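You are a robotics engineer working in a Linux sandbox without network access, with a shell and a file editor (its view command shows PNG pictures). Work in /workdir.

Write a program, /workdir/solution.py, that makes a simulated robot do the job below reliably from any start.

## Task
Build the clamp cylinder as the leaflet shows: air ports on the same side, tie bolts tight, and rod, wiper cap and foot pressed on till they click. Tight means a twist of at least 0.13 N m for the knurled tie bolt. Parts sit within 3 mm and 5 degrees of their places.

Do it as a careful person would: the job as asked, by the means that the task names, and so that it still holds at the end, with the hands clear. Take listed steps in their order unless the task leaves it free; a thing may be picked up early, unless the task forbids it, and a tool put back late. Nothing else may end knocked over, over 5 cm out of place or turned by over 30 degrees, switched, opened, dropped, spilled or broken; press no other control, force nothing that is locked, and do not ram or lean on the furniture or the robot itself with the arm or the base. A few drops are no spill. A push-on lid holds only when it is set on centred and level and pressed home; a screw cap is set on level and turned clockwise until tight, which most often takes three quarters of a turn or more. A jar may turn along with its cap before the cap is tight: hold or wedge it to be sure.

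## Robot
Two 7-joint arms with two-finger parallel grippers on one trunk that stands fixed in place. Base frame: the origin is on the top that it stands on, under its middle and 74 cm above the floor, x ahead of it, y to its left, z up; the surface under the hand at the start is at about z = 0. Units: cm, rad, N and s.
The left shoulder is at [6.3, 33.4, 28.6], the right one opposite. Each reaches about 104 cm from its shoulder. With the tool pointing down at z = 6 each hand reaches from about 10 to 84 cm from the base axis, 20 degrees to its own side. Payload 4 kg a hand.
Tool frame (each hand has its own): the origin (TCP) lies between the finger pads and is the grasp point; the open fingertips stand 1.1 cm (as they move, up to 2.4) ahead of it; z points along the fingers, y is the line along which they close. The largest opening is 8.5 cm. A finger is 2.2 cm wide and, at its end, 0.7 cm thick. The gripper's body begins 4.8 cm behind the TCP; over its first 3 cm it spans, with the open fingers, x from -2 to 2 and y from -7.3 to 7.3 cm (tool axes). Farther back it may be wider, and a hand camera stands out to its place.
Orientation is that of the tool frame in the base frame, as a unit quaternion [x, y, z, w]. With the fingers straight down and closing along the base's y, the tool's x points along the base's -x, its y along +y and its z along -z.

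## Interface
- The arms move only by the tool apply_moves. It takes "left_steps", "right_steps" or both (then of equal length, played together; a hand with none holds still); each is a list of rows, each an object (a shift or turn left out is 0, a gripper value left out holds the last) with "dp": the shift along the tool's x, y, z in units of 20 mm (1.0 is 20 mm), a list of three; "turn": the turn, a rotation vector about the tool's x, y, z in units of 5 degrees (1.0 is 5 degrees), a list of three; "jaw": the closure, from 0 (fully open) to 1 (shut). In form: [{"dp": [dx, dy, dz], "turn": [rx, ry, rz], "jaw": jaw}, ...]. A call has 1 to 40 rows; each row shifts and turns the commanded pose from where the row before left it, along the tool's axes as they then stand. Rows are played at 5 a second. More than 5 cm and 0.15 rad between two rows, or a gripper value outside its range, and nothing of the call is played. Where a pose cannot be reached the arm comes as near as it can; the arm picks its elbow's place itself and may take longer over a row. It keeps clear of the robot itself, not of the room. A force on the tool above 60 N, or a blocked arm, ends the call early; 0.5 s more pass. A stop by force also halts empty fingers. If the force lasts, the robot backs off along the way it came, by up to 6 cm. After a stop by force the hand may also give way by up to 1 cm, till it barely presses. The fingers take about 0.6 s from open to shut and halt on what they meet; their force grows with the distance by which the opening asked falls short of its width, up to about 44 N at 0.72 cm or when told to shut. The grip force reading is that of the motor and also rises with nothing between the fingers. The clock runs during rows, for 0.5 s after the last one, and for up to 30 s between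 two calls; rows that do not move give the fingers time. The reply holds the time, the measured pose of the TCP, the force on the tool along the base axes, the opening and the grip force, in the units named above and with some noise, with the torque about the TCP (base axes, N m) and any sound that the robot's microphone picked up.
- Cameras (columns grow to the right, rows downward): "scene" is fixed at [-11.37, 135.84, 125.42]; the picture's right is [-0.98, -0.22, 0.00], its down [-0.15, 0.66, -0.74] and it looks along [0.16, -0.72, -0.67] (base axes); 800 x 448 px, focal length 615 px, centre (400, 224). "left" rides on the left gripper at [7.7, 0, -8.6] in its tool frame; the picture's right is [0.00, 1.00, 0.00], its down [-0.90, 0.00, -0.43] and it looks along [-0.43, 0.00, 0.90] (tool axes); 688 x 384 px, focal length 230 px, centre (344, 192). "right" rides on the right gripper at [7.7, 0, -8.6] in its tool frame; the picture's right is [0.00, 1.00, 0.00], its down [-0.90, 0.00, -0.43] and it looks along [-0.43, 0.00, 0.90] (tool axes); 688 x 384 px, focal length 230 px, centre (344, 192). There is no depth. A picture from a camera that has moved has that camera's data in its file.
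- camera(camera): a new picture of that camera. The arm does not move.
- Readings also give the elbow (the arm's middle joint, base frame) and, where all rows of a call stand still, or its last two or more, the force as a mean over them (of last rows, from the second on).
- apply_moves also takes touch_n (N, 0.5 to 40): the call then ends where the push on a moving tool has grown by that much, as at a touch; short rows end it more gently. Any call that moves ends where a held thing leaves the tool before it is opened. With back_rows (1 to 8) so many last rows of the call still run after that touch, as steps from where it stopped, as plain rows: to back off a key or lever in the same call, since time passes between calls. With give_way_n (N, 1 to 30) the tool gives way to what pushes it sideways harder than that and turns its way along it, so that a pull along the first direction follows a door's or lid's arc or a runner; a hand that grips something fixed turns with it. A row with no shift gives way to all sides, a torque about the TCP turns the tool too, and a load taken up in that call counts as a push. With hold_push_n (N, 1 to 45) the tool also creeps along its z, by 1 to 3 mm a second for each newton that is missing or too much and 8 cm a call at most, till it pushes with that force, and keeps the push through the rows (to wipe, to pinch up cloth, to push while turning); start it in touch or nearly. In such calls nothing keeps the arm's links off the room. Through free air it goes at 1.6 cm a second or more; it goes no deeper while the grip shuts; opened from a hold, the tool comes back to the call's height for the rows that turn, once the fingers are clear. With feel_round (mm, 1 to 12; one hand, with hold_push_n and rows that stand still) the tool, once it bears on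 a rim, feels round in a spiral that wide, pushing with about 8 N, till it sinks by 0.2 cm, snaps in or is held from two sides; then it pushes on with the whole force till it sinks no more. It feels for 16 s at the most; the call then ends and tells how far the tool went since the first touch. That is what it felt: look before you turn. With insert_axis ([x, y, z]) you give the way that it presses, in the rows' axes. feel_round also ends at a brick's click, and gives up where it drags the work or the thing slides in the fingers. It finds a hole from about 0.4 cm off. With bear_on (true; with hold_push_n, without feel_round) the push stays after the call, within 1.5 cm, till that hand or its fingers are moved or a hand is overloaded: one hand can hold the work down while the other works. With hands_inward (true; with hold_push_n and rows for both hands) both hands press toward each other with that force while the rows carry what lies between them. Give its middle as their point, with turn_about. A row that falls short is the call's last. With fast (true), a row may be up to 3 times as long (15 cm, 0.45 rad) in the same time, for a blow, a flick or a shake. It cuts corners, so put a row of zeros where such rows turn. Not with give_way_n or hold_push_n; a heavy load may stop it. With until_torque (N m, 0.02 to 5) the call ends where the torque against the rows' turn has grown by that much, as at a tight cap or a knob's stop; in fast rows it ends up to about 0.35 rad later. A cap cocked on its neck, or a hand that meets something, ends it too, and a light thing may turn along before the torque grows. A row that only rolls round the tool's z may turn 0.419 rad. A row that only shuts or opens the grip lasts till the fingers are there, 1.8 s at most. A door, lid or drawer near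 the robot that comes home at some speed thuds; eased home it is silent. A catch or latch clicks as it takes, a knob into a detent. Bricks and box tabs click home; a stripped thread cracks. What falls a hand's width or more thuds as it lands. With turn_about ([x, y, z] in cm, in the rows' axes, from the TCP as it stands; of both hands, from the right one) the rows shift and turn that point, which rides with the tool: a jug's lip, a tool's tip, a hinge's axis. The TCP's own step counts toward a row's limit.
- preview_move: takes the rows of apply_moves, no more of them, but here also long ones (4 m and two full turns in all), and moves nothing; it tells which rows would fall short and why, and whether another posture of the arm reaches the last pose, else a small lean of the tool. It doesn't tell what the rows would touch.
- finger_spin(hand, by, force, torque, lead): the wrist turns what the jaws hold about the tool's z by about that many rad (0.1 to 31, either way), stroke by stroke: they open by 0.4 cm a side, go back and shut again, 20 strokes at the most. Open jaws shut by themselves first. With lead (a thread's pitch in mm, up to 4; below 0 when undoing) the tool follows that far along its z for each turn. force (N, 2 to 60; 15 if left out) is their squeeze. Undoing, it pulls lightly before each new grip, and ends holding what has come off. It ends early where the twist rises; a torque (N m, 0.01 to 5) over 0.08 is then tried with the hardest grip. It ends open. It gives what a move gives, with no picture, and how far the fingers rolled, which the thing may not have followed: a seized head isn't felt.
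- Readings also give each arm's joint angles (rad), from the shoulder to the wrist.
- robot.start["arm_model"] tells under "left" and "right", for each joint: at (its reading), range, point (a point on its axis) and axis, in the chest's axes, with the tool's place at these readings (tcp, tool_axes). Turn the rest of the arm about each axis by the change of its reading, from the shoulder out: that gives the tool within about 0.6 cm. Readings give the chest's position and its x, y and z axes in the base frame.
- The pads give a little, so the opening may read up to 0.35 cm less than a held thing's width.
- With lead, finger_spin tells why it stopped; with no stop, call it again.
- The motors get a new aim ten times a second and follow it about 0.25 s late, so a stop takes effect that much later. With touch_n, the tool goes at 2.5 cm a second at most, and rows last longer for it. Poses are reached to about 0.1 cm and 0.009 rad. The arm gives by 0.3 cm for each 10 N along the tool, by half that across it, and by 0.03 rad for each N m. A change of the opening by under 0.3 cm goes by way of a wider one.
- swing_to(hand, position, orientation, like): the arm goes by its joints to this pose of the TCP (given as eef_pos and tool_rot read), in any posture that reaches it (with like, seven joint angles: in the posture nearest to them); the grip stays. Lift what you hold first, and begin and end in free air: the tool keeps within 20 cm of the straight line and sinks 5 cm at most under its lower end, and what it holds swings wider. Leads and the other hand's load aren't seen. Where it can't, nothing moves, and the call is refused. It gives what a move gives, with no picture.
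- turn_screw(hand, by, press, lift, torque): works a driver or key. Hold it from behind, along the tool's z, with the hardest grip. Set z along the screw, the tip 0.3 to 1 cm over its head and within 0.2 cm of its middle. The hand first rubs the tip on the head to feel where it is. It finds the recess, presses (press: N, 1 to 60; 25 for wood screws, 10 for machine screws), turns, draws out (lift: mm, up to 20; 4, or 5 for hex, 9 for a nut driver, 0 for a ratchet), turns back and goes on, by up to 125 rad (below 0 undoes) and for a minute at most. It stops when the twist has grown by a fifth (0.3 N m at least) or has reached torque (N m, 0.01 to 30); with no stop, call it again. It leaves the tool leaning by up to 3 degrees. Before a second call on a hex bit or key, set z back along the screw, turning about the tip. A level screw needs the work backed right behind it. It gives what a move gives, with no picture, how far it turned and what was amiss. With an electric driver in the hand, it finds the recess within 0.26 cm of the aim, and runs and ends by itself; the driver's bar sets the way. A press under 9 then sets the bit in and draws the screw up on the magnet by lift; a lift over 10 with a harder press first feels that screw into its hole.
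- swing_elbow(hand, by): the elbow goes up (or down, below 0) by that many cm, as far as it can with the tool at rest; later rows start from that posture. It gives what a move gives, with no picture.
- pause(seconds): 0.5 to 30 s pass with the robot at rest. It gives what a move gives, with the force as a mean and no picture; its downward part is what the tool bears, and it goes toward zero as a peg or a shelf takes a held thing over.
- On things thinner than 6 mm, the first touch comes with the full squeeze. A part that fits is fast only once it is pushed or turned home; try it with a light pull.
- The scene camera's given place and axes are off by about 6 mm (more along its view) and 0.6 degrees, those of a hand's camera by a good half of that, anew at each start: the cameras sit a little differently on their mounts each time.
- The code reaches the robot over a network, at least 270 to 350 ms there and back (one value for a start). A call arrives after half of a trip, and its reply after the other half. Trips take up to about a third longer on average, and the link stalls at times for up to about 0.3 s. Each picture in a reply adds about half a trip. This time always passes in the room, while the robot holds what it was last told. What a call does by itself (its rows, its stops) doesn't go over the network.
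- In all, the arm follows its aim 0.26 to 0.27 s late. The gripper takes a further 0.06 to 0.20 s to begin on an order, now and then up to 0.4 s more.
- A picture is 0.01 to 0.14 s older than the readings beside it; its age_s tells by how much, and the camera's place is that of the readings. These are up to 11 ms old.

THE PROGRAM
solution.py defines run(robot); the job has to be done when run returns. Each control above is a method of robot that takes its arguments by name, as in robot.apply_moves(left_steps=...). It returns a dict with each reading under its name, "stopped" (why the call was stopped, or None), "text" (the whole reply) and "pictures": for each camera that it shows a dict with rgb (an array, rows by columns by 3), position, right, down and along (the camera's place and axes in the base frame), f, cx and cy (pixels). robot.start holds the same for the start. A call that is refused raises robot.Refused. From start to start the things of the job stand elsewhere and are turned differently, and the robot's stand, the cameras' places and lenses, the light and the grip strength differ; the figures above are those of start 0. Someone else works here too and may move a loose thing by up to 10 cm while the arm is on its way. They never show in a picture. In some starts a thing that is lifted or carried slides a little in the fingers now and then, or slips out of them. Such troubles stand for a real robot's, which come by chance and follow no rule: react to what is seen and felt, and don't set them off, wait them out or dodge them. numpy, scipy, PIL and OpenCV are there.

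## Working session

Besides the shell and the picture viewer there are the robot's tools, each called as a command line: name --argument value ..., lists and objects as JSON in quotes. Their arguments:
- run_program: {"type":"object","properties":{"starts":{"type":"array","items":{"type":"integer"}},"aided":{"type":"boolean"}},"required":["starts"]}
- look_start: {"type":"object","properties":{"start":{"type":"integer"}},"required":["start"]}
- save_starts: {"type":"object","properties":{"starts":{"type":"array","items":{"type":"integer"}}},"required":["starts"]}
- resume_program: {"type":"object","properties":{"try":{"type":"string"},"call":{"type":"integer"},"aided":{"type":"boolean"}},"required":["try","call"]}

Start 0 reads:
time: 0.0
left_eef_pos: [43.68, 40.37, 35.67]
left_tool_rot: [0.0, 1.0, 0.0, 0.001]
left_force: [0.3, 0.3, -0.4]
left_moment: [0.02, 0.03, 0.02]
left_finger_gap: 8.52
left_gripper_force: 0.1
left_joint angles: [0.607, 0.232, 1.035, 1.536, -0.201, 1.485, -2.709]
left_elbow: [14.96, 27.69, 69.62]
right_eef_pos: [45.16, -8.54, 31.01]
right_tool_rot: [0.0, 1.0, 0.001, 0.0]
right_force: [0.8, 0.5, -0.1]
right_moment: [0.0, 0.01, 0.01]
right_finger_gap: 8.51
right_gripper_force: 0.1
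right_joint angles: [0.3, 0.401, -0.389, 1.377, 0.152, 1.393, 2.454]
right_elbow: [21.53, -28.93, 67.45]
chest position: [-0.01, 0.01, 28.57]
chest axes: [[1.0, -0.0002, 0.0], [0.0002, 1.0, 0.0], [0.0, 0.0, 1.0]]
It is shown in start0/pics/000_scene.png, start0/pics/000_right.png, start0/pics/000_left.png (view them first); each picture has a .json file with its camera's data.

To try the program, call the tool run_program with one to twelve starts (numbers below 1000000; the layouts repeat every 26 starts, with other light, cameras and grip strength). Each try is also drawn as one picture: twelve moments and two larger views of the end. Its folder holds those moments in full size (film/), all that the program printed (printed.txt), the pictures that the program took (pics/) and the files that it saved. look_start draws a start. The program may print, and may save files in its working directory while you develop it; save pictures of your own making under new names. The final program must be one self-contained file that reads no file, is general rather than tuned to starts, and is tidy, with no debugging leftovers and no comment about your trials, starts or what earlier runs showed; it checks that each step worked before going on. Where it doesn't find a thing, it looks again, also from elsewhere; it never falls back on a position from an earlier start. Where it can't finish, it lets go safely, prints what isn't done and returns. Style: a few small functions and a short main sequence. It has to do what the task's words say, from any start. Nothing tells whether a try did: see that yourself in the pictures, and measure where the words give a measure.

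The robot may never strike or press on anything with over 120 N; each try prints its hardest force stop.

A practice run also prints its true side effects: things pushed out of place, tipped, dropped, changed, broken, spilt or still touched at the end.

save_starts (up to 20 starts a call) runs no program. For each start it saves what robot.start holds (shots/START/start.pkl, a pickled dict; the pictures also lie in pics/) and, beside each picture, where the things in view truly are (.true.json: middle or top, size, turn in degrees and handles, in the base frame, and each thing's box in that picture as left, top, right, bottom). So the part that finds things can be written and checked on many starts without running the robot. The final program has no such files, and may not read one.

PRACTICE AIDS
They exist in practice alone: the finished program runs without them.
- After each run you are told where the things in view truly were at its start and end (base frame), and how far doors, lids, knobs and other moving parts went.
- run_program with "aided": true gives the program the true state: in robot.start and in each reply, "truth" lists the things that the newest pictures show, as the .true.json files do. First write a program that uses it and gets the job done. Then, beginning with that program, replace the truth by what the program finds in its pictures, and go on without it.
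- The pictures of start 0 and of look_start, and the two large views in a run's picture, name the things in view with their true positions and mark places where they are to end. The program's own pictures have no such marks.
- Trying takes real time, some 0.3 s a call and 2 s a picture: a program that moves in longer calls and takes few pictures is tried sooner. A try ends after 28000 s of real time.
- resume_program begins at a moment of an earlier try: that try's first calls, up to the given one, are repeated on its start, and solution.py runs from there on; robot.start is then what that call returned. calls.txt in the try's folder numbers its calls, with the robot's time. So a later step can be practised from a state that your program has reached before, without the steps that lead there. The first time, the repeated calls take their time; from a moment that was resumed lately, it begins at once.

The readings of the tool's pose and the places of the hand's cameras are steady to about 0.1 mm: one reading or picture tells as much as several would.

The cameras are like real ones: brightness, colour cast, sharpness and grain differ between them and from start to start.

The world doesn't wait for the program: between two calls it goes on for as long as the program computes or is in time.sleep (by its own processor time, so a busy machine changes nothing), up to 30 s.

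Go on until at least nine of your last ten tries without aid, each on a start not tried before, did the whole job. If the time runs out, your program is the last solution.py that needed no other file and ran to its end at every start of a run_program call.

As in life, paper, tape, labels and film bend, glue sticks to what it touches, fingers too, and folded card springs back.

```bash
cd /workdir; ls -laR . | head -50; cat start0/pics/*.json; nproc; free -g; python3 -V
```

```text
.:
total 16
drwxr-xr-x  4 agent agent 4096 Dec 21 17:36 .
drwxr-xr-x 22 root  root  4096 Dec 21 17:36 ..
drwxr-xr-x  2 agent agent 4096 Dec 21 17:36 pics
drwxr-xr-x  3 agent agent 4096 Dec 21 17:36 start0

./pics:
total 8
drwxr-xr-x 2 agent agent 4096 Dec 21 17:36 .
drwxr-xr-x 4 agent agent 4096 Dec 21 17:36 ..

./start0:
total 12
drwxr-xr-x 3 agent agent 4096 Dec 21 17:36 .
drwxr-xr-x 4 agent agent 4096 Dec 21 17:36 ..
drwxr-xr-x 2 agent agent 4096 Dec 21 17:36 pics

./start0/pics:
total 1176
drwxr-xr-x 2 agent agent   4096 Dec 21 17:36 .
drwxr-xr-x 3 agent agent   4096 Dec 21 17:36 ..
-rw-r--r-- 1 agent agent    194 Jan  1  1970 000_left.json
-rw-r--r-- 1 agent agent 348252 Jan  1  1970 000_left.png
-rw-r--r-- 1 agent agent    192 Jan  1  1970 000_right.json
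-rw-r--r-- 1 agent agent 347072 Jan  1  1970 000_right.png
-rw-r--r-- 1 agent agent    198 Jan  1  1970 000_scene.json
-rw-r--r-- 1 agent agent 481634 Jan  1  1970 000_scene.png
{"position": [35.92, 40.41, 44.29], "right": [0.0002, 1.0, -0.0002], "down": [0.9022, -0.0001, 0.4312], "along": [0.4312, -0.0002, -0.9022], "f": 229.6, "cx": 344.0, "cy": 192.0, "age_s": 0.074}{"position": [37.37, -8.51, 39.73], "right": [-0.0011, 1.0, 0.0003], "down": [0.9025, 0.0008, 0.4307], "along": [0.4307, 0.0008, -0.9025], "f": 229.6, "cx": 344.0, "cy": 192.0, "age_s": 0.078}{"position": [-11.37, 135.84, 125.42], "right": [-0.9752, -0.2212, 0.0], "down": [-0.149, 0.6566, -0.7394], "along": [0.1636, -0.7211, -0.6733], "f": 615.4, "cx": 400.0, "cy": 224.0, "age_s": 0.072}2
               total        used        free      shared  buff/cache   available
Mem:               3           0           3           0           0           3
Swap:              0           0           0
Python 3.13.15
```

View /workdir/start0/pics/000_scene.png

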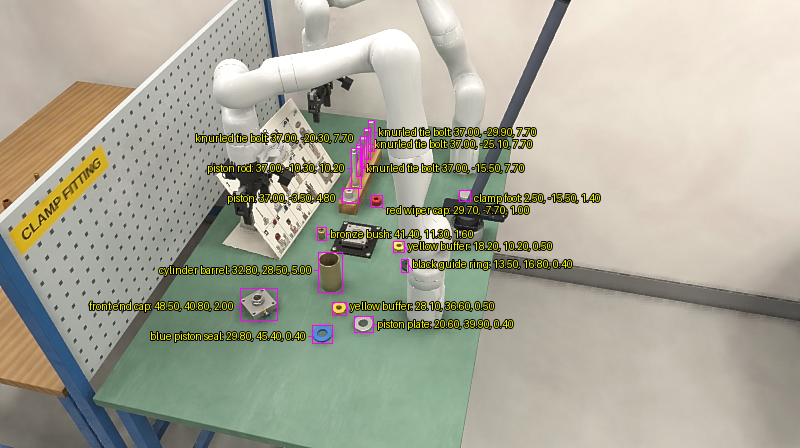

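View /workdir/start0/pics/000_right.png

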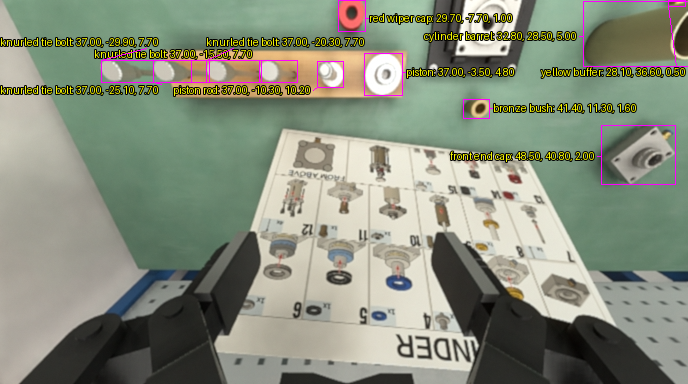

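View /workdir/start0/pics/000_left.png

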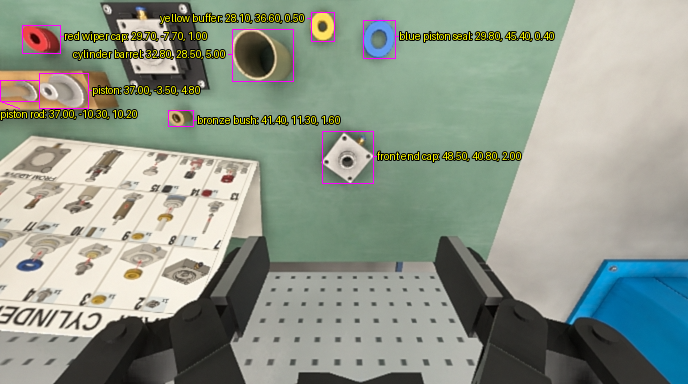

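save_starts --starts '[0,1,2,3,4,5,6,7,8,9,10,11,12]'

```text
shots/0: start.pkl, pics/000_scene.true.json, pics/000_right.true.json, pics/000_left.true.json
shots/1: start.pkl, pics/000_scene.true.json, pics/000_right.true.json, pics/000_left.true.json
shots/2: start.pkl, pics/000_scene.true.json, pics/000_right.true.json, pics/000_left.true.json
shots/3: start.pkl, pics/000_scene.true.json, pics/000_right.true.json, pics/000_left.true.json
shots/4: start.pkl, pics/000_scene.true.json, pics/000_right.true.json, pics/000_left.true.json
shots/5: start.pkl, pics/000_scene.true.json, pics/000_right.true.json, pics/000_left.true.json
shots/6: start.pkl, pics/000_scene.true.json, pics/000_right.true.json, pics/000_left.true.json
shots/7: start.pkl, pics/000_scene.true.json, pics/000_right.true.json, pics/000_left.true.json
shots/8: start.pkl, pics/000_scene.true.json, pics/000_right.true.json, pics/000_left.true.json
shots/9: start.pkl, pics/000_scene.true.json, pics/000_right.true.json, pics/000_left.true.json
shots/10: start.pkl, pics/000_scene.true.json, pics/000_right.true.json, pics/000_left.true.json
shots/11: start.pkl, pics/000_scene.true.json, pics/000_right.true.json, pics/000_left.true.json
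shots/12: start.pkl, pics/000_scene.true.json, pics/000_right.true.json, pics/000_left.true.json
```

save_starts --starts '[13,14,15,16,17,18,19,20,21,22,23,24,25]'

```text
shots/13: start.pkl, pics/000_scene.true.json, pics/000_right.true.json, pics/000_left.true.json
shots/14: start.pkl, pics/000_scene.true.json, pics/000_right.true.json, pics/000_left.true.json
shots/15: start.pkl, pics/000_scene.true.json, pics/000_right.true.json, pics/000_left.true.json
shots/16: start.pkl, pics/000_scene.true.json, pics/000_right.true.json, pics/000_left.true.json
shots/17: start.pkl, pics/000_scene.true.json, pics/000_right.true.json, pics/000_left.true.json
shots/18: start.pkl, pics/000_scene.true.json, pics/000_right.true.json, pics/000_left.true.json
shots/19: start.pkl, pics/000_scene.true.json, pics/000_right.true.json, pics/000_left.true.json
shots/20: start.pkl, pics/000_scene.true.json, pics/000_right.true.json, pics/000_left.true.json
shots/21: start.pkl, pics/000_scene.true.json, pics/000_right.true.json, pics/000_left.true.json
shots/22: start.pkl, pics/000_scene.true.json, pics/000_right.true.json, pics/000_left.true.json
shots/23: start.pkl, pics/000_scene.true.json, pics/000_right.true.json, pics/000_left.true.json
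shots/24: start.pkl, pics/000_scene.true.json, pics/000_right.true.json, pics/000_left.true.json
shots/25: start.pkl, pics/000_scene.true.json, pics/000_right.true.json, pics/000_left.true.json
```

```bash
cd /workdir; ls -R shots/0; cat shots/0/pics/000_scene.true.json; echo; python3 -c "
import pickle
s=pickle.load(open('shots/0/start.pkl','rb'))
for k,v in s.items():
    if k=='pictures':
        for c,p in v.items(): print(c,{a:(b if a!='rgb' else b.shape) for a,b in p.items()})
    else: print(k,repr(v))
"; pip list 2>/dev/null
```

```text
shots/0:
pics
start.pkl

shots/0/pics:
000_left.json
000_left.png
000_left.true.json
000_right.json
000_right.png
000_right.true.json
000_scene.json
000_scene.png
000_scene.true.json
{"time_s": 0.0, "things": [{"name": "yellow buffer", "centre": [28.1, 36.6, 0.5], "size": [3.6, 3.6, 1.0], "yaw": -99.0, "tilt": 0, "foot_top_z": [0.0, 1.0], "box": [332, 302, 346, 315]}, {"name": "yellow buffer", "centre": [18.2, 10.2, 0.5], "size": [3.6, 3.6, 1.0], "yaw": 116.0, "tilt": 0, "foot_top_z": [0.0, 1.0], "box": [393, 241, 404, 252]}, {"name": "piston", "centre": [37.0, -3.5, 4.8], "size": [4.9, 4.9, 4.8], "yaw": -90.0, "tilt": 0, "foot_top_z": [2.4, 7.2], "box": [342, 188, 358, 203]}, {"name": "blue piston seal", "centre": [29.8, 45.4, 0.4], "size": [5.0, 5.0, 0.8], "yaw": 100.0, "tilt": 0, "foot_top_z": [0.0, 0.8], "box": [312, 325, 332, 343]}, {"name": "black guide ring", "centre": [13.5, 16.8, 0.4], "size": [4.8, 4.8, 0.8], "yaw": 90.0, "tilt": 0, "foot_top_z": [0.0, 0.8], "box": [401, 259, 408, 272]}, {"name": "piston plate", "centre": [20.6, 39.9, 0.4], "size": [4.9, 4.9, 0.8], "yaw": 115.0, "tilt": 0, "foot_top_z": [0.0, 0.8], "box": [354, 316, 373, 332]}, {"name": "cylinder barrel", "centre": [32.8, 28.5, 5.0], "size": [5.6, 5.6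, 10.0], "yaw": 105.0, "tilt": 0, "foot_top_z": [0.0, 10.0], "box": [318, 252, 342, 292]}, {"name": "front end cap", "centre": [48.5, 40.8, 2.0], "size": [7.0, 8.2, 3.9], "yaw": -128.0, "tilt": 0, "foot_top_z": [0.0, 3.9], "box": [240, 288, 277, 320]}, {"name": "bronze bush", "centre": [41.4, 11.3, 1.6], "size": [2.6, 2.6, 3.2], "yaw": 48.0, "tilt": 0, "foot_top_z": [0.0, 3.2], "box": [317, 227, 326, 240]}, {"name": "piston rod", "centre": [37.0, -10.3, 10.2], "size": [3.0, 3.0, 15.3], "yaw": -90.0, "tilt": 0, "foot_top_z": [2.6, 17.9], "box": [351, 148, 361, 188]}, {"name": "red wiper cap", "centre": [29.7, -7.7, 1.0], "size": [3.4, 3.4, 1.9], "yaw": -17.0, "tilt": 0, "foot_top_z": [0.0, 1.9], "box": [371, 195, 382, 207]}, {"name": "clamp foot", "centre": [2.5, -15.5, 1.4], "size": [4.2, 4.2, 2.7], "yaw": -13.0, "tilt": 0, "foot_top_z": [0.0, 2.7], "box": [459, 190, 470, 201]}, {"name": "knurled tie bolt", "centre": [37.0, -15.5, 7.7], "size": [1.8, 1.8, 15.4], "yaw": -90.0, "tilt": 0, "foot_top_z": [0.0, 15.4], "box": [356, 145, 362, 176]}, {"name": "knurled tie bolt", "centre": [37.0, -20.3, 7.7], "size": [1.8, 1.8, 15.4], "yaw": -90.0, "tilt": 0, "foot_top_z": [0.0, 15.4], "box": [360, 136, 366, 167]}, {"name": "knurled tie bolt", "centre": [37.0, -25.1, 7.7], "size": [1.8, 1.8, 15.4], "yaw": -90.0, "tilt": 0, "foot_top_z": [0.0, 15.4], "box": [364, 128, 370, 159]}, {"name": "knurled tie bolt", "centre": [37.0, -29.9, 7.7], "size": [1.8, 1.8, 15.4], "yaw": -90.0, "tilt": 0, "foot_top_z": [0.0, 15.4], "box": [368, 120, 374, 151]}]}
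stopped None
text 'time: 0.0\nleft_eef_pos: [43.68, 40.37, 35.67]\nleft_tool_rot: [0.0, 1.0, 0.0, 0.001]\nleft_force: [0.3, 0.3, -0.4]\nleft_moment: [0.02, 0.03, 0.02]\nleft_finger_gap: 8.52\nleft_gripper_force: 0.1\nleft_joint angles: [0.607, 0.232, 1.035, 1.536, -0.201, 1.485, -2.709]\nleft_elbow: [14.96, 27.69, 69.62]\nright_eef_pos: [45.16, -8.54, 31.01]\nright_tool_rot: [0.0, 1.0, 0.001, 0.0]\nright_force: [0.8, 0.5, -0.1]\nright_moment: [0.0, 0.01, 0.01]\nright_finger_gap: 8.51\nright_gripper_force: 0.1\nright_joint angles: [0.3, 0.401, -0.389, 1.377, 0.152, 1.393, 2.454]\nright_elbow: [21.53, -28.93, 67.45]\nchest position: [-0.01, 0.01, 28.57]\nchest axes: [[1.0, -0.0002, 0.0], [0.0002, 1.0, 0.0], [0.0, 0.0, 1.0]]'
time 0.0
left_eef_pos [43.68, 40.37, 35.67]
left_tool_rot [0.0, 1.0, 0.0, 0.001]
left_force [0.3, 0.3, -0.4]
left_moment [0.02, 0.03, 0.02]
left_finger_gap 8.52
left_gripper_force 0.1
left_joint angles [0.607, 0.232, 1.035, 1.536, -0.201, 1.485, -2.709]
left_elbow [14.96, 27.69, 69.62]
right_eef_pos [45.16, -8.54, 31.01]
right_tool_rot [0.0, 1.0, 0.001, 0.0]
right_force [0.8, 0.5, -0.1]
right_moment [0.0, 0.01, 0.01]
right_finger_gap 8.51
right_gripper_force 0.1
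right_joint angles [0.3, 0.401, -0.389, 1.377, 0.152, 1.393, 2.454]
right_elbow [21.53, -28.93, 67.45]
chest position [-0.01, 0.01, 28.57]
chest axes [[1.0, -0.0002, 0.0], [0.0002, 1.0, 0.0], [0.0, 0.0, 1.0]]
scene {'position': array([-11.37, 135.84, 125.42]), 'right': array([-0.9752, -0.2212,  0.    ]), 'down': array([-0.149 ,  0.6566, -0.7394]), 'along': array([ 0.1636, -0.7211, -0.6733]), 'f': 615.4, 'cx': 400.0, 'cy': 224.0, 'age_s': 0.072, 'rgb': (448, 800, 3)}
right {'position': array([37.37, -8.51, 39.73]), 'right': array([-1.1e-03,  1.0e+00,  3.0e-04]), 'down': array([9.025e-01, 8.000e-04, 4.307e-01]), 'along': array([ 4.307e-01,  8.000e-04, -9.025e-01]), 'f': 229.6, 'cx': 344.0, 'cy': 192.0, 'age_s': 0.078, 'rgb': (384, 688, 3)}
left {'position': array([35.92, 40.41, 44.29]), 'right': array([ 2.e-04,  1.e+00, -2.e-04]), 'down': array([ 9.022e-01, -1.000e-04,  4.312e-01]), 'along': array([ 4.312e-01, -2.000e-04, -9.022e-01]), 'f': 229.6, 'cx': 344.0, 'cy': 192.0, 'age_s': 0.074, 'rgb': (384, 688, 3)}
arm_model {'left': {'at': [0.6079, 0.23283, 1.03481, 1.53606, -0.20036, 1.4851, -2.70927], 'range': [[-3.05433, 3.05433], [-2.19911, 2.19911], [-3.05433, 3.05433], [0.03491, 2.53073], [-3.05433, 3.05433], [-2.04204, 2.04204], [-3.05433, 3.05433]], 'point': [[6.0, 33.0, -12.83], [6.31, 33.44, 0.0], [10.66, 31.19, 20.47], [14.89, 27.85, 40.82], [34.01, 35.97, 38.94], [43.6, 40.37, 38.05], [43.63, 40.37, 21.3]], 'axis': [[0.0, 0.0, -1.0], [0.5711, 0.8209, 0.0], [0.1895, -0.1318, 0.973], [-0.395, 0.897, 0.1984], [0.9049, 0.4171, -0.0841], [-0.4186, 0.9082, 0.0001], [0.0014, 0.0007, -1.0]], 'slides': [False, False, False, False, False, False, False], 'tcp': [43.65, 40.38, 7.1], 'tool_axes': [[-1.0, 0.0004, -0.0014], [0.0004, 1.0, 0.0007], [0.0014, 0.0007, -1.0]]}, 'right':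 {'at': [0.3002, 0.40125, -0.38991, 1.37619, 0.15097, 1.3919, 2.45358], 'range': [[-3.05433, 3.05433], [-2.19911, 2.19911], [-3.05433, 3.05433], [0.03491, 2.53073], [-3.05433, 3.05433], [-2.04204, 2.04204], [-3.05433, 3.05433]], 'point': [[6.0, -33.0, -12.83], [6.16, -33.51, 0.0], [14.2, -31.69, 19.37], [21.66, -28.76, 38.83], [37.11, -15.23, 35.25], [45.15, -8.59, 33.38], [45.16, -8.55, 16.63]], 'axis': [[0.0, 0.0, 1.0], [-0.2957, 0.9553, 0.0], [-0.3732, -0.1155, -0.9205], [-0.6077, 0.7801, 0.1485], [-0.7599, -0.6256, 0.1765], [-0.6355, 0.7721, 0.0004], [-0.0009, -0.0012, 1.0]], 'slides': [False, False, False, False, False, False, False], 'tcp': [45.17, -8.54, 2.43], 'tool_axes': [[-1.0, -0.0007, -0.0009], [-0.0007, 1.0, 0.0012], [0.0009, 0.0012, -1.0]]}}
```

```bash
cd /workdir; python3 -c "
import json,pickle,numpy as np
for s in range(26):
    d={}
    seen={}
    for c in ['scene','left','right']:
        t=json.load(open(f'shots/{s}/pics/000_{c}.true.json'))
        for th in t['things']:
            d[(th['name'],tuple(th['centre']))]=th
            seen.setdefault((th['name'],tuple(th['centre'])),[]).append(c[0])
    st=pickle.load(open(f'shots/{s}/start.pkl','rb'))
    print('==',s,len(d),st['left_eef_pos'],st['right_eef_pos'],st['chest position'], st['pictures']['scene']['position'],st['pictures']['scene']['f'],st['pictures']['left']['f'],st['pictures']['right']['f'])
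    print('   '+'; '.join(f\"{k[0].split()[-1]} {k[1][0]:.0f},{k[1][1]:.0f},{k[1][2]} y{v['yaw']:.0f} {''.join(seen[k])}\" for k,v in d.items()))
"
python3 -c "
import cv2,scipy,numpy,PIL;print(cv2.__version__,scipy.__version__,numpy.__version__,PIL.__version__)
import importlib
for m in ['matplotlib','torch','sklearn','mujoco','numba','skimage']:
    try: importlib.import_module(m);print(m,'ok')
    except Exception as e: print(m,'no')
"; which gcc g++ cc
```

```text
== 0 16 [43.68, 40.37, 35.67] [45.16, -8.54, 31.01] [-0.01, 0.01, 28.57] [-11.37 135.84 125.42] 615.4 229.6 229.6
   buffer 28,37,0.5 y-99 slr; buffer 18,10,0.5 y116 slr; piston 37,-4,4.8 y-90 slr; seal 30,45,0.4 y100 slr; ring 14,17,0.4 y90 slr; plate 21,40,0.4 y115 slr; barrel 33,28,5.0 y105 slr; cap 48,41,2.0 y-128 slr; bush 41,11,1.6 y48 slr; rod 37,-10,10.2 y-90 slr; cap 30,-8,1.0 y-17 slr; foot 2,-16,1.4 y-13 slr; bolt 37,-16,7.7 y-90 slr; bolt 37,-20,7.7 y-90 slr; bolt 37,-25,7.7 y-90 slr; bolt 37,-30,7.7 y-90 slr
== 1 16 [36.85, 7.61, 33.52] [41.29, -20.26, 35.9] [-0.01, 0.03, 28.59] [  3.46  -4.59 108.89] 525.4 229.6 229.6
   buffer 29,-8,0.5 y-166 slr; buffer 52,42,0.5 y-96 slr; piston 37,-8,4.8 y-90 slr; seal 21,7,0.4 y82 slr; ring 32,47,0.4 y25 slr; plate 12,25,0.4 y-82 slr; barrel 39,27,5.0 y-38 slr; cap 21,45,2.0 y-54 slr; bush 18,-15,1.6 y-7 slr; boot 45,-26,1.0 y-176 slr; rod 37,-15,10.2 y-90 slr; cap 21,-26,1.0 y-110 slr; foot 17,-2,1.4 y120 slr; bolt 37,-20,7.7 y-90 slr; bolt 37,-25,7.7 y-90 slr; bolt 37,-30,7.7 y-90 slr
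== 2 16 [43.16, 15.84, 31.49] [48.9, -23.72, 32.76] [-0.01, 0.01, 28.57] [-26.95 -37.43  86.44] 488.8 229.6 229.6
   buffer 41,25,0.5 y-111 slr; buffer 18,9,0.5 y-27 slr; piston 37,-4,4.8 y-90 slr; seal 31,37,0.4 y-159 slr; plate 17,33,0.4 y-29 slr; barrel 7,12,5.0 y-179 slr; cap 26,21,2.0 y-58 slr; bush 24,-10,1.6 y-169 slr; rod 37,-10,10.2 y-90 slr; cap 21,-1,1.0 y51 slr; foot 49,-23,1.4 y63 slr; bolt 37,-16,7.7 y-90 slr; bolt 37,-20,7.7 y-90 slr; bolt 37,-25,7.7 y-90 slr; bolt 37,-30,7.7 y-90 slr; leaflet 56,16,13.3 y-94 slr
== 3 16 [35.08, 29.73, 38.18] [37.43, -3.92, 27.68] [-0.02, -0.0, 28.57] [-57.83  93.67  89.87] 615.4 229.6 229.6
   buffer 21,20,0.5 y-145 slr; buffer 25,-9,0.5 y115 slr; piston 37,-4,4.8 y-90 slr; seal 22,33,0.4 y-129 slr; ring 13,42,0.4 y52 slr; plate 27,61,0.4 y12 slr; barrel 40,31,5.0 y-55 slr; cap 40,42,2.0 y178 slr; bush 28,0,1.6 y-54 slr; boot 16,8,1.0 y38 slr; rod 37,-10,10.2 y-90 slr; cap 17,-22,1.0 y59 slr; foot 18,-6,1.4 y122 slr; bolt 37,-16,7.7 y-90 slr; bolt 37,-20,7.7 y-90 slr; bolt 37,-25,7.7 y-90 slr
== 4 16 [47.06, 50.35, 29.83] [37.56, 2.3, 33.35] [0.0, 0.01, 28.59] [ -8.    -7.08 102.43] 415.8 229.6 229.6
   buffer 21,34,0.5 y-32 slr; buffer 18,23,0.5 y-82 slr; piston 37,6,4.8 y-90 slr; seal 34,53,0.4 y-52 slr; ring 16,42,0.4 y40 slr; plate 2,44,0.4 y36 slr; barrel 40,25,5.0 y-50 slr; cap 38,41,2.0 y-92 slr; bush 42,33,1.6 y116 slr; boot 23,7,1.0 y56 slr; rod 37,-0,10.2 y-90 slr; cap 23,-14,1.0 y119 slr; foot 31,-26,1.4 y47 slr; bolt 37,-6,7.7 y-90 slr; bolt 37,-10,7.7 y-90 slr; bolt 37,-15,7.7 y-90 slr
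== 5 16 [47.54, 26.33, 27.24] [42.76, -16.9, 28.34] [0.02, 0.0, 28.58] [ -7.61 -39.28  90.88] 536.7 229.6 229.6
   buffer 20,-9,0.5 y-106 slr; buffer 21,1,0.5 y-40 slr; piston 37,-4,4.8 y-90 slr; seal 27,26,0.4 y86 slr; ring 40,36,0.4 y-52 slr; plate 14,21,0.4 y-133 slr; barrel 38,22,5.0 y-72 slr; cap 49,36,2.0 y-170 slr; bush 43,4,1.6 y101 slr; boot 15,6,1.0 y-113 slr; rod 37,-10,10.2 y-90 slr; cap 19,-25,1.0 y159 slr; foot 30,-19,1.4 y-51 slr; bolt 37,-16,7.7 y-90 slr; bolt 37,-20,7.7 y-90 slr; bolt 37,-25,7.7 y-90 slr
== 6 16 [45.85, 2.95, 38.14] [45.79, -38.04, 33.17] [-0.0, -0.01, 28.59] [ -1.62   9.96 112.23] 453.8 229.6 229.6
   buffer 24,-17,0.5 y-12 slr; buffer 38,11,0.5 y90 slr; piston 37,-14,4.8 y-90 slr; seal 18,11,0.4 y129 slr; ring 14,2,0.4 y-15 slr; plate 36,32,0.4 y19 slr; barrel 17,31,5.0 y31 slr; cap 34,20,2.0 y58 slr; bush 29,11,1.6 y125 slr; boot 54,-37,1.0 y130 slr; rod 37,-20,10.2 y-90 slr; cap 30,-11,1.0 y13 slr; foot 12,-17,1.4 y-40 slr; bolt 37,-26,7.7 y-90 slr; bolt 37,-30,7.7 y-90 slr; bolt 37,-35,7.7 y-90 slr
== 7 16 [40.92, 21.06, 37.44] [44.66, -10.9, 32.0] [0.01, -0.02, 28.58] [ -9.94 -10.61 115.56] 518.5 229.6 229.6
   buffer 20,33,0.5 y-177 slr; buffer 20,1,0.5 y-79 slr; piston 37,-14,4.8 y-90 slr; seal 24,51,0.4 y35 slr; ring 36,13,0.4 y74 slr; plate 36,41,0.4 y-139 slr; barrel 31,32,5.0 y-162 slr; cap 11,15,2.0 y126 slr; bush 20,-6,1.6 y154 slr; boot 22,-25,1.0 y81 slr; rod 37,-20,10.2 y-90 slr; cap 23,-35,1.0 y137 slr; foot 56,-40,1.4 y-150 slr; bolt 37,-26,7.7 y-90 slr; bolt 37,-30,7.7 y-90 slr; bolt 37,-35,7.7 y-90 slr
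== 8 16 [46.34, 35.2, 28.27] [36.77, -7.93, 35.36] [0.01, -0.01, 28.58] [-24.6  -33.11  86.43] 547.3 229.6 229.6
   buffer 17,11,0.5 y-87 slr; buffer 19,21,0.5 y-55 slr; piston 37,-4,4.8 y-90 slr; seal 38,44,0.4 y-148 slr; ring 21,28,0.4 y-87 slr; barrel 25,39,5.0 y-134 slr; cap 36,30,2.0 y97 slr; bush 40,15,1.6 y-3 slr; boot 45,-17,1.0 y-121 slr; rod 37,-10,10.2 y-90 slr; cap 41,4,1.0 y-164 slr; foot 13,-9,1.4 y118 slr; bolt 37,-16,7.7 y-90 slr; bolt 37,-20,7.7 y-90 slr; bolt 37,-25,7.7 y-90 slr; bolt 37,-30,7.7 y-90 slr
== 9 16 [38.6, 24.99, 37.34] [36.68, -8.29, 36.27] [0.01, -0.01, 28.59] [-2.85 84.68 66.46] 502.1 229.6 229.6
   buffer 15,40,0.5 y-53 slr; buffer 24,-15,0.5 y17 slr; piston 37,-8,4.8 y-90 slr; seal 46,43,0.4 y7 slr; ring 39,26,0.4 y33 slr; plate 26,41,0.4 y-123 slr; barrel 17,7,5.0 y82 slr; cap 13,19,2.0 y-141 slr; bush 22,14,1.6 y156 slr; boot 26,-6,1.0 y132 slr; rod 37,-15,10.2 y-90 slr; cap 28,-26,1.0 y-34 slr; foot 51,-30,1.4 y-106 slr; bolt 37,-20,7.7 y-90 slr; bolt 37,-25,7.7 y-90 slr; bolt 37,-30,7.7 y-90 slr
== 10 16 [45.34, 29.95, 27.25] [43.03, -16.2, 31.48] [0.01, -0.01, 28.58] [ -3.73  -8.23 120.41] 615.4 229.6 229.6
   buffer 13,23,0.5 y109 slr; buffer 41,17,0.5 y-3 slr; piston 37,-4,4.8 y-90 slr; seal 50,37,0.4 y-178 slr; ring 19,15,0.4 y-71 slr; plate 23,44,0.4 y-8 slr; barrel 41,32,5.0 y-7 slr; cap 32,62,2.0 y161 slr; bush 21,-6,1.6 y131 slr; boot 48,-37,1.0 y-130 slr; rod 37,-10,10.2 y-90 slr; cap 24,-22,1.0 y-117 slr; foot 27,-13,1.4 y-166 slr; bolt 37,-16,7.7 y-90 slr; bolt 37,-20,7.7 y-90 slr; bolt 37,-25,7.7 y-90 slr
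== 11 16 [35.29, 13.02, 38.08] [43.32, -15.45, 30.99] [0.02, 0.01, 28.56] [-61.72  93.26 147.14] 615.4 229.6 229.6
   buffer 24,-2,0.5 y27 slr; buffer 19,14,0.5 y179 slr; piston 37,-4,4.8 y-90 slr; seal 38,51,0.4 y-103 slr; ring 12,21,0.4 y174 slr; plate 19,36,0.4 y-174 slr; barrel 32,26,5.0 y60 slr; cap 9,44,2.0 y180 slr; bush 18,4,1.6 y-11 slr; boot 12,-16,1.0 y-33 slr; rod 37,-10,10.2 y-90 slr; cap 5,-16,1.0 y158 slr; foot 34,-40,1.4 y-131 slr; bolt 37,-16,7.7 y-90 slr; bolt 37,-20,7.7 y-90 slr; bolt 37,-25,7.7 y-90 slr
== 12 16 [41.96, 46.62, 33.06] [37.53, -2.46, 31.64] [-0.01, 0.03, 28.58] [-34.58 -40.46  73.87] 615.4 229.6 229.6
   buffer 26,-5,0.5 y-19 slr; buffer 17,3,0.5 y100 slr; piston 32,2,4.8 y-90 slr; seal 28,28,0.4 y-178 slr; ring 20,38,0.4 y-22 slr; barrel 35,38,5.0 y165 slr; cap 36,51,2.0 y69 slr; bush 21,29,1.6 y-102 slr; boot 25,4,1.0 y-33 slr; rod 32,-5,10.2 y-90 slr; cap 24,-16,1.0 y115 slr; foot 8,12,1.4 y27 slr; bolt 32,-10,7.7 y-90 slr; bolt 32,-15,7.7 y-90 slr; bolt 32,-20,7.7 y-90 slr; bolt 32,-25,7.7 y-90 slr
== 13 16 [42.6, 17.24, 32.07] [49.93, -21.47, 29.77] [0.0, -0.01, 28.58] [-40.64  89.42  93.45] 602.7 229.6 229.6
   buffer 28,30,0.5 y145 slr; buffer 18,-10,0.5 y-25 slr; piston 32,-8,4.8 y-90 slr; seal 38,34,0.4 y22 slr; ring 24,47,0.4 y-154 slr; plate 31,19,0.4 y-20 slr; barrel 19,25,5.0 y-171 slr; cap 8,44,2.0 y-107 slr; bush 18,-26,1.6 y73 slr; boot 44,-24,1.0 y-14 slr; rod 32,-15,10.2 y-90 slr; cap 13,11,1.0 y49 slr; foot 21,-34,1.4 y40 slr; bolt 32,-20,7.7 y-90 slr; bolt 32,-25,7.7 y-90 slr; bolt 32,-30,7.7 y-90 slr
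== 14 16 [39.64, 23.28, 35.46] [42.29, -18.06, 32.16] [0.0, -0.0, 28.59] [-54.94 142.23 102.91] 615.4 229.6 229.6
   buffer 36,24,0.5 y111 slr; piston 37,-4,4.8 y-90 slr; seal 36,36,0.4 y-146 slr; ring 12,46,0.4 y-9 slr; plate 28,22,0.4 y-72 slr; barrel 17,31,5.0 y-161 slr; cap 36,56,2.0 y-129 slr; bush 45,-21,1.6 y-54 slr; boot 18,-13,1.0 y-34 slr; rod 37,-10,10.2 y-90 slr; cap 41,12,1.0 y-51 slr; foot 29,-38,1.4 y-170 slr; bolt 37,-16,7.7 y-90 slr; bolt 37,-20,7.7 y-90 slr; bolt 37,-25,7.7 y-90 slr; bolt 37,-30,7.7 y-90 slr
== 15 16 [45.8, 4.01, 38.19] [43.8, -44.87, 30.3] [0.01, 0.01, 28.58] [-36.28  38.17  91.63] 540.9 229.6 229.6
   buffer 8,16,0.5 y-117 slr; buffer 19,-16,0.5 y-32 slr; piston 32,-18,4.8 y-90 slr; seal 29,40,0.4 y138 slr; ring 23,17,0.4 y147 slr; plate 41,32,0.4 y152 slr; barrel 12,-1,5.0 y93 slr; cap 34,12,2.0 y21 slr; bush 19,-26,1.6 y1 slr; boot 24,-44,1.0 y156 slr; rod 32,-25,10.2 y-90 slr; cap 46,-27,1.0 y92 slr; foot 12,-18,1.4 y87 slr; bolt 32,-30,7.7 y-90 slr; bolt 32,-35,7.7 y-90 slr; bolt 32,-40,7.7 y-90 slr
== 16 16 [53.78, -7.7, 30.0] [39.08, -58.99, 34.75] [-0.01, -0.01, 28.6] [-40.06  75.51 151.37] 615.4 229.6 229.6
   buffer 43,-8,0.5 y-174 slr; buffer 54,22,0.5 y79 slr; piston 37,-24,4.8 y-90 slr; seal 16,-11,0.4 y29 slr; ring 36,15,0.4 y-96 slr; plate 12,22,0.4 y-95 slr; barrel 14,11,5.0 y-32 slr; cap 37,30,2.0 y73 slr; bush 25,5,1.6 y80 slr; boot 22,-23,1.0 y175 slr; rod 37,-30,10.2 y-90 slr; cap 29,-22,1.0 y141 slr; foot 36,-59,1.4 y121 slr; bolt 37,-36,7.7 y-90 slr; bolt 37,-40,7.7 y-90 slr; bolt 37,-45,7.7 y-90 slr
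== 17 16 [49.26, 46.08, 31.76] [37.6, -1.68, 38.1] [0.0, -0.0, 28.58] [8.000e-02 1.218e+01 1.109e+02] 608.1 229.6 229.6
   buffer 30,40,0.5 y67 slr; buffer 20,11,0.5 y91 slr; piston 37,2,4.8 y-90 slr; seal 29,31,0.4 y-54 slr; ring 39,62,0.4 y-108 slr; plate 13,48,0.4 y17 slr; barrel 40,35,5.0 y-1 slr; cap 52,45,2.0 y-41 slr; bush 38,9,1.6 y-65 slr; boot 47,-22,1.0 y-124 slr; rod 37,-5,10.2 y-90 slr; cap 15,22,1.0 y0 slr; foot 21,-4,1.4 y-90 slr; bolt 37,-10,7.7 y-90 slr; bolt 37,-15,7.7 y-90 slr; bolt 37,-20,7.7 y-90 slr
== 18 16 [45.33, 29.94, 27.25] [43.04, -16.19, 28.45] [-0.01, 0.02, 28.58] [-11.99 -34.44  90.84] 512.7 229.6 229.6
   buffer 16,19,0.5 y-124 slr; buffer 37,41,0.5 y-145 slr; piston 37,2,4.8 y-90 slr; seal 21,5,0.4 y-44 slr; ring 28,39,0.4 y-80 slr; plate 18,47,0.4 y113 slr; barrel 37,27,5.0 y50 slr; cap 31,59,2.0 y-119 slr; bush 10,-6,1.6 y-76 slr; boot 29,-9,1.0 y-176 slr; rod 37,-5,10.2 y-90 slr; cap 46,-19,1.0 y-18 slr; foot 24,-16,1.4 y-77 slr; bolt 37,-10,7.7 y-90 slr; bolt 37,-15,7.7 y-90 slr; bolt 37,-20,7.7 y-90 slr
== 19 16 [45.59, -5.97, 38.18] [44.39, -48.79, 30.26] [0.02, -0.0, 28.6] [-36.36  78.44 107.08] 607.7 229.6 229.6
   buffer 10,-21,0.5 y26 slr; buffer 1,26,0.5 y156 slr; piston 32,-18,4.8 y-90 slr; seal 22,-17,0.4 y163 slr; ring 9,-0,0.4 y6 slr; plate 34,13,0.4 y105 slr; barrel 24,39,5.0 y61 slr; cap 16,18,2.0 y60 slr; bush 15,-13,1.6 y84 slr; boot 24,-54,1.0 y55 slr; rod 32,-25,10.2 y-90 slr; cap 33,6,1.0 y-39 slr; foot 23,-47,1.4 y34 slr; bolt 32,-30,7.7 y-90 slr; bolt 32,-35,7.7 y-90 slr; bolt 32,-40,7.7 y-90 slr
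== 20 16 [43.23, 15.66, 34.47] [38.63, -24.95, 38.07] [-0.01, -0.0, 28.58] [ -2.89 -44.19  94.32] 615.4 229.6 229.6
   buffer 16,16,0.5 y68 slr; buffer 51,26,0.5 y-57 slr; piston 37,-8,4.8 y-90 slr; seal 40,12,0.4 y-127 slr; ring 18,24,0.4 y40 slr; plate 36,33,0.4 y61 slr; barrel 31,21,5.0 y38 slr; cap 25,38,2.0 y-96 slr; bush 25,-18,1.6 y-131 slr; boot 48,-27,1.0 y43 slr; rod 37,-15,10.2 y-90 slr; cap 24,-36,1.0 y2 slr; foot 42,-34,1.4 y-97 slr; bolt 37,-20,7.7 y-90 slr; bolt 37,-25,7.7 y-90 slr; bolt 37,-30,7.7 y-90 slr
== 21 16 [35.08, 29.71, 38.03] [37.45, 3.57, 34.65] [0.0, 0.01, 28.57] [-34.84 -36.55  74.22] 603.8 229.6 229.6
   buffer 36,12,0.5 y-151 slr; buffer -4,36,0.5 y-110 slr; piston 32,2,4.8 y-90 slr; seal 22,32,0.4 y-5 slr; ring 45,37,0.4 y160 slr; plate 8,19,0.4 y89 slr; barrel 14,54,5.0 y64 slr; cap 35,49,2.0 y-66 slr; bush 35,22,1.6 y-166 slr; boot 18,-3,1.0 y131 slr; rod 32,-5,10.2 y-90 slr; cap 41,-23,1.0 y85 slr; foot 22,-18,1.4 y-143 slr; bolt 32,-10,7.7 y-90 slr; bolt 32,-15,7.7 y-90 slr; bolt 32,-20,7.7 y-90 slr
== 22 16 [45.97, 1.08, 38.23] [38.84, -38.03, 32.65] [0.0, 0.0, 28.59] [-21.92 -23.64 113.69] 584.1 229.6 229.6
   buffer 35,22,0.5 y69 slr; buffer 14,26,0.5 y153 slr; piston 37,-24,4.8 y-90 slr; seal 8,17,0.4 y-42 slr; ring 13,-19,0.4 y-175 slr; plate 26,38,0.4 y-57 slr; barrel 26,11,5.0 y-127 slr; cap 45,32,2.0 y-73 slr; bush 48,-43,1.6 y-84 slr; boot 41,-56,1.0 y81 slr; rod 37,-30,10.2 y-90 slr; cap 20,1,1.0 y-4 slr; foot 25,-25,1.4 y37 slr; bolt 37,-36,7.7 y-90 slr; bolt 37,-40,7.7 y-90 slr; bolt 37,-45,7.7 y-90 slr
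== 23 16 [42.03, 18.66, 34.69] [41.19, -20.42, 36.3] [0.01, -0.01, 28.59] [-13.16 -41.49  86.53] 596.9 229.6 229.6
   buffer 25,-2,0.5 y-130 slr; buffer 18,31,0.5 y-179 slr; piston 37,-4,4.8 y-90 slr; seal 38,24,0.4 y-172 slr; ring 30,34,0.4 y-171 slr; plate 25,43,0.4 y164 slr; barrel 22,21,5.0 y-37 slr; cap 42,51,2.0 y-148 slr; bush 15,-14,1.6 y5 slr; boot 45,-10,1.0 y-67 slr; rod 37,-10,10.2 y-90 slr; cap 28,-32,1.0 y-161 slr; foot 26,-14,1.4 y-96 slr; bolt 37,-16,7.7 y-90 slr; bolt 37,-20,7.7 y-90 slr; bolt 37,-25,7.7 y-90 slr
== 24 16 [35.19, 13.28, 38.03] [41.72, -19.37, 33.75] [0.0, -0.0, 28.57] [-10.94 -17.55 106.91] 561.4 229.6 229.6
   buffer 40,8,0.5 y-67 slr; buffer 14,-2,0.5 y63 slr; piston 37,-14,4.8 y-90 slr; seal 25,40,0.4 y-115 slr; ring 53,27,0.4 y179 slr; plate 9,22,0.4 y70 slr; barrel 35,23,5.0 y95 slr; cap 20,23,2.0 y-65 slr; bush 29,-29,1.6 y-17 slr; boot 45,-36,1.0 y102 slr; rod 37,-20,10.2 y-90 slr; cap 20,-38,1.0 y-9 slr; foot 10,-9,1.4 y102 slr; bolt 37,-26,7.7 y-90 slr; bolt 37,-30,7.7 y-90 slr; bolt 37,-35,7.7 y-90 slr
== 25 16 [42.45, 17.68, 32.14] [42.22, -18.23, 31.82] [0.01, 0.0, 28.55] [ -0.27  13.37 108.51] 615.4 229.6 229.6
   buffer 54,36,0.5 y-170 slr; buffer 20,16,0.5 y-62 slr; piston 37,-14,4.8 y-90 slr; seal 39,10,0.4 y-57 slr; ring 22,28,0.4 y-79 slr; plate 33,40,0.4 y174 slr; barrel 29,13,5.0 y164 slr; cap 32,30,2.0 y169 slr; bush 15,-34,1.6 y89 slr; boot 18,-6,1.0 y-30 slr; rod 37,-20,10.2 y-90 slr; cap 50,-29,1.0 y24 slr; foot 24,-28,1.4 y-72 slr; bolt 37,-26,7.7 y-90 slr; bolt 37,-30,7.7 y-90 slr; bolt 37,-35,7.7 y-90 slr
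4.12.0 1.16.1 2.3.5 12.3.0
matplotlib no
torch no
sklearn no
mujoco ok
numba no
skimage nowhich: no gcc in (/usr/local/sbin:/usr/local/bin:/usr/sbin:/usr/bin:/sbin:/bin)
which: no g++ in (/usr/local/sbin:/usr/local/bin:/usr/sbin:/usr/bin:/sbin:/bin)
which: no cc in (/usr/local/sbin:/usr/local/bin:/usr/sbin:/usr/bin:/sbin:/bin)
```

```bash
cd /workdir; mkdir -p tmp; python3 -c "
import cv2,numpy as np
for k in range(0,26,6):
    ims=[cv2.imread(f'shots/{s}/pics/000_scene.png') for s in range(k,min(k+6,26))]
    while len(ims)<6: ims.append(ims[0]*0)
    cv2.imwrite(f'tmp/sc{k}.png',np.vstack([np.hstack(ims[i:i+2]) for i in range(0,6,2)]))
"
```

```text
(no output)
```

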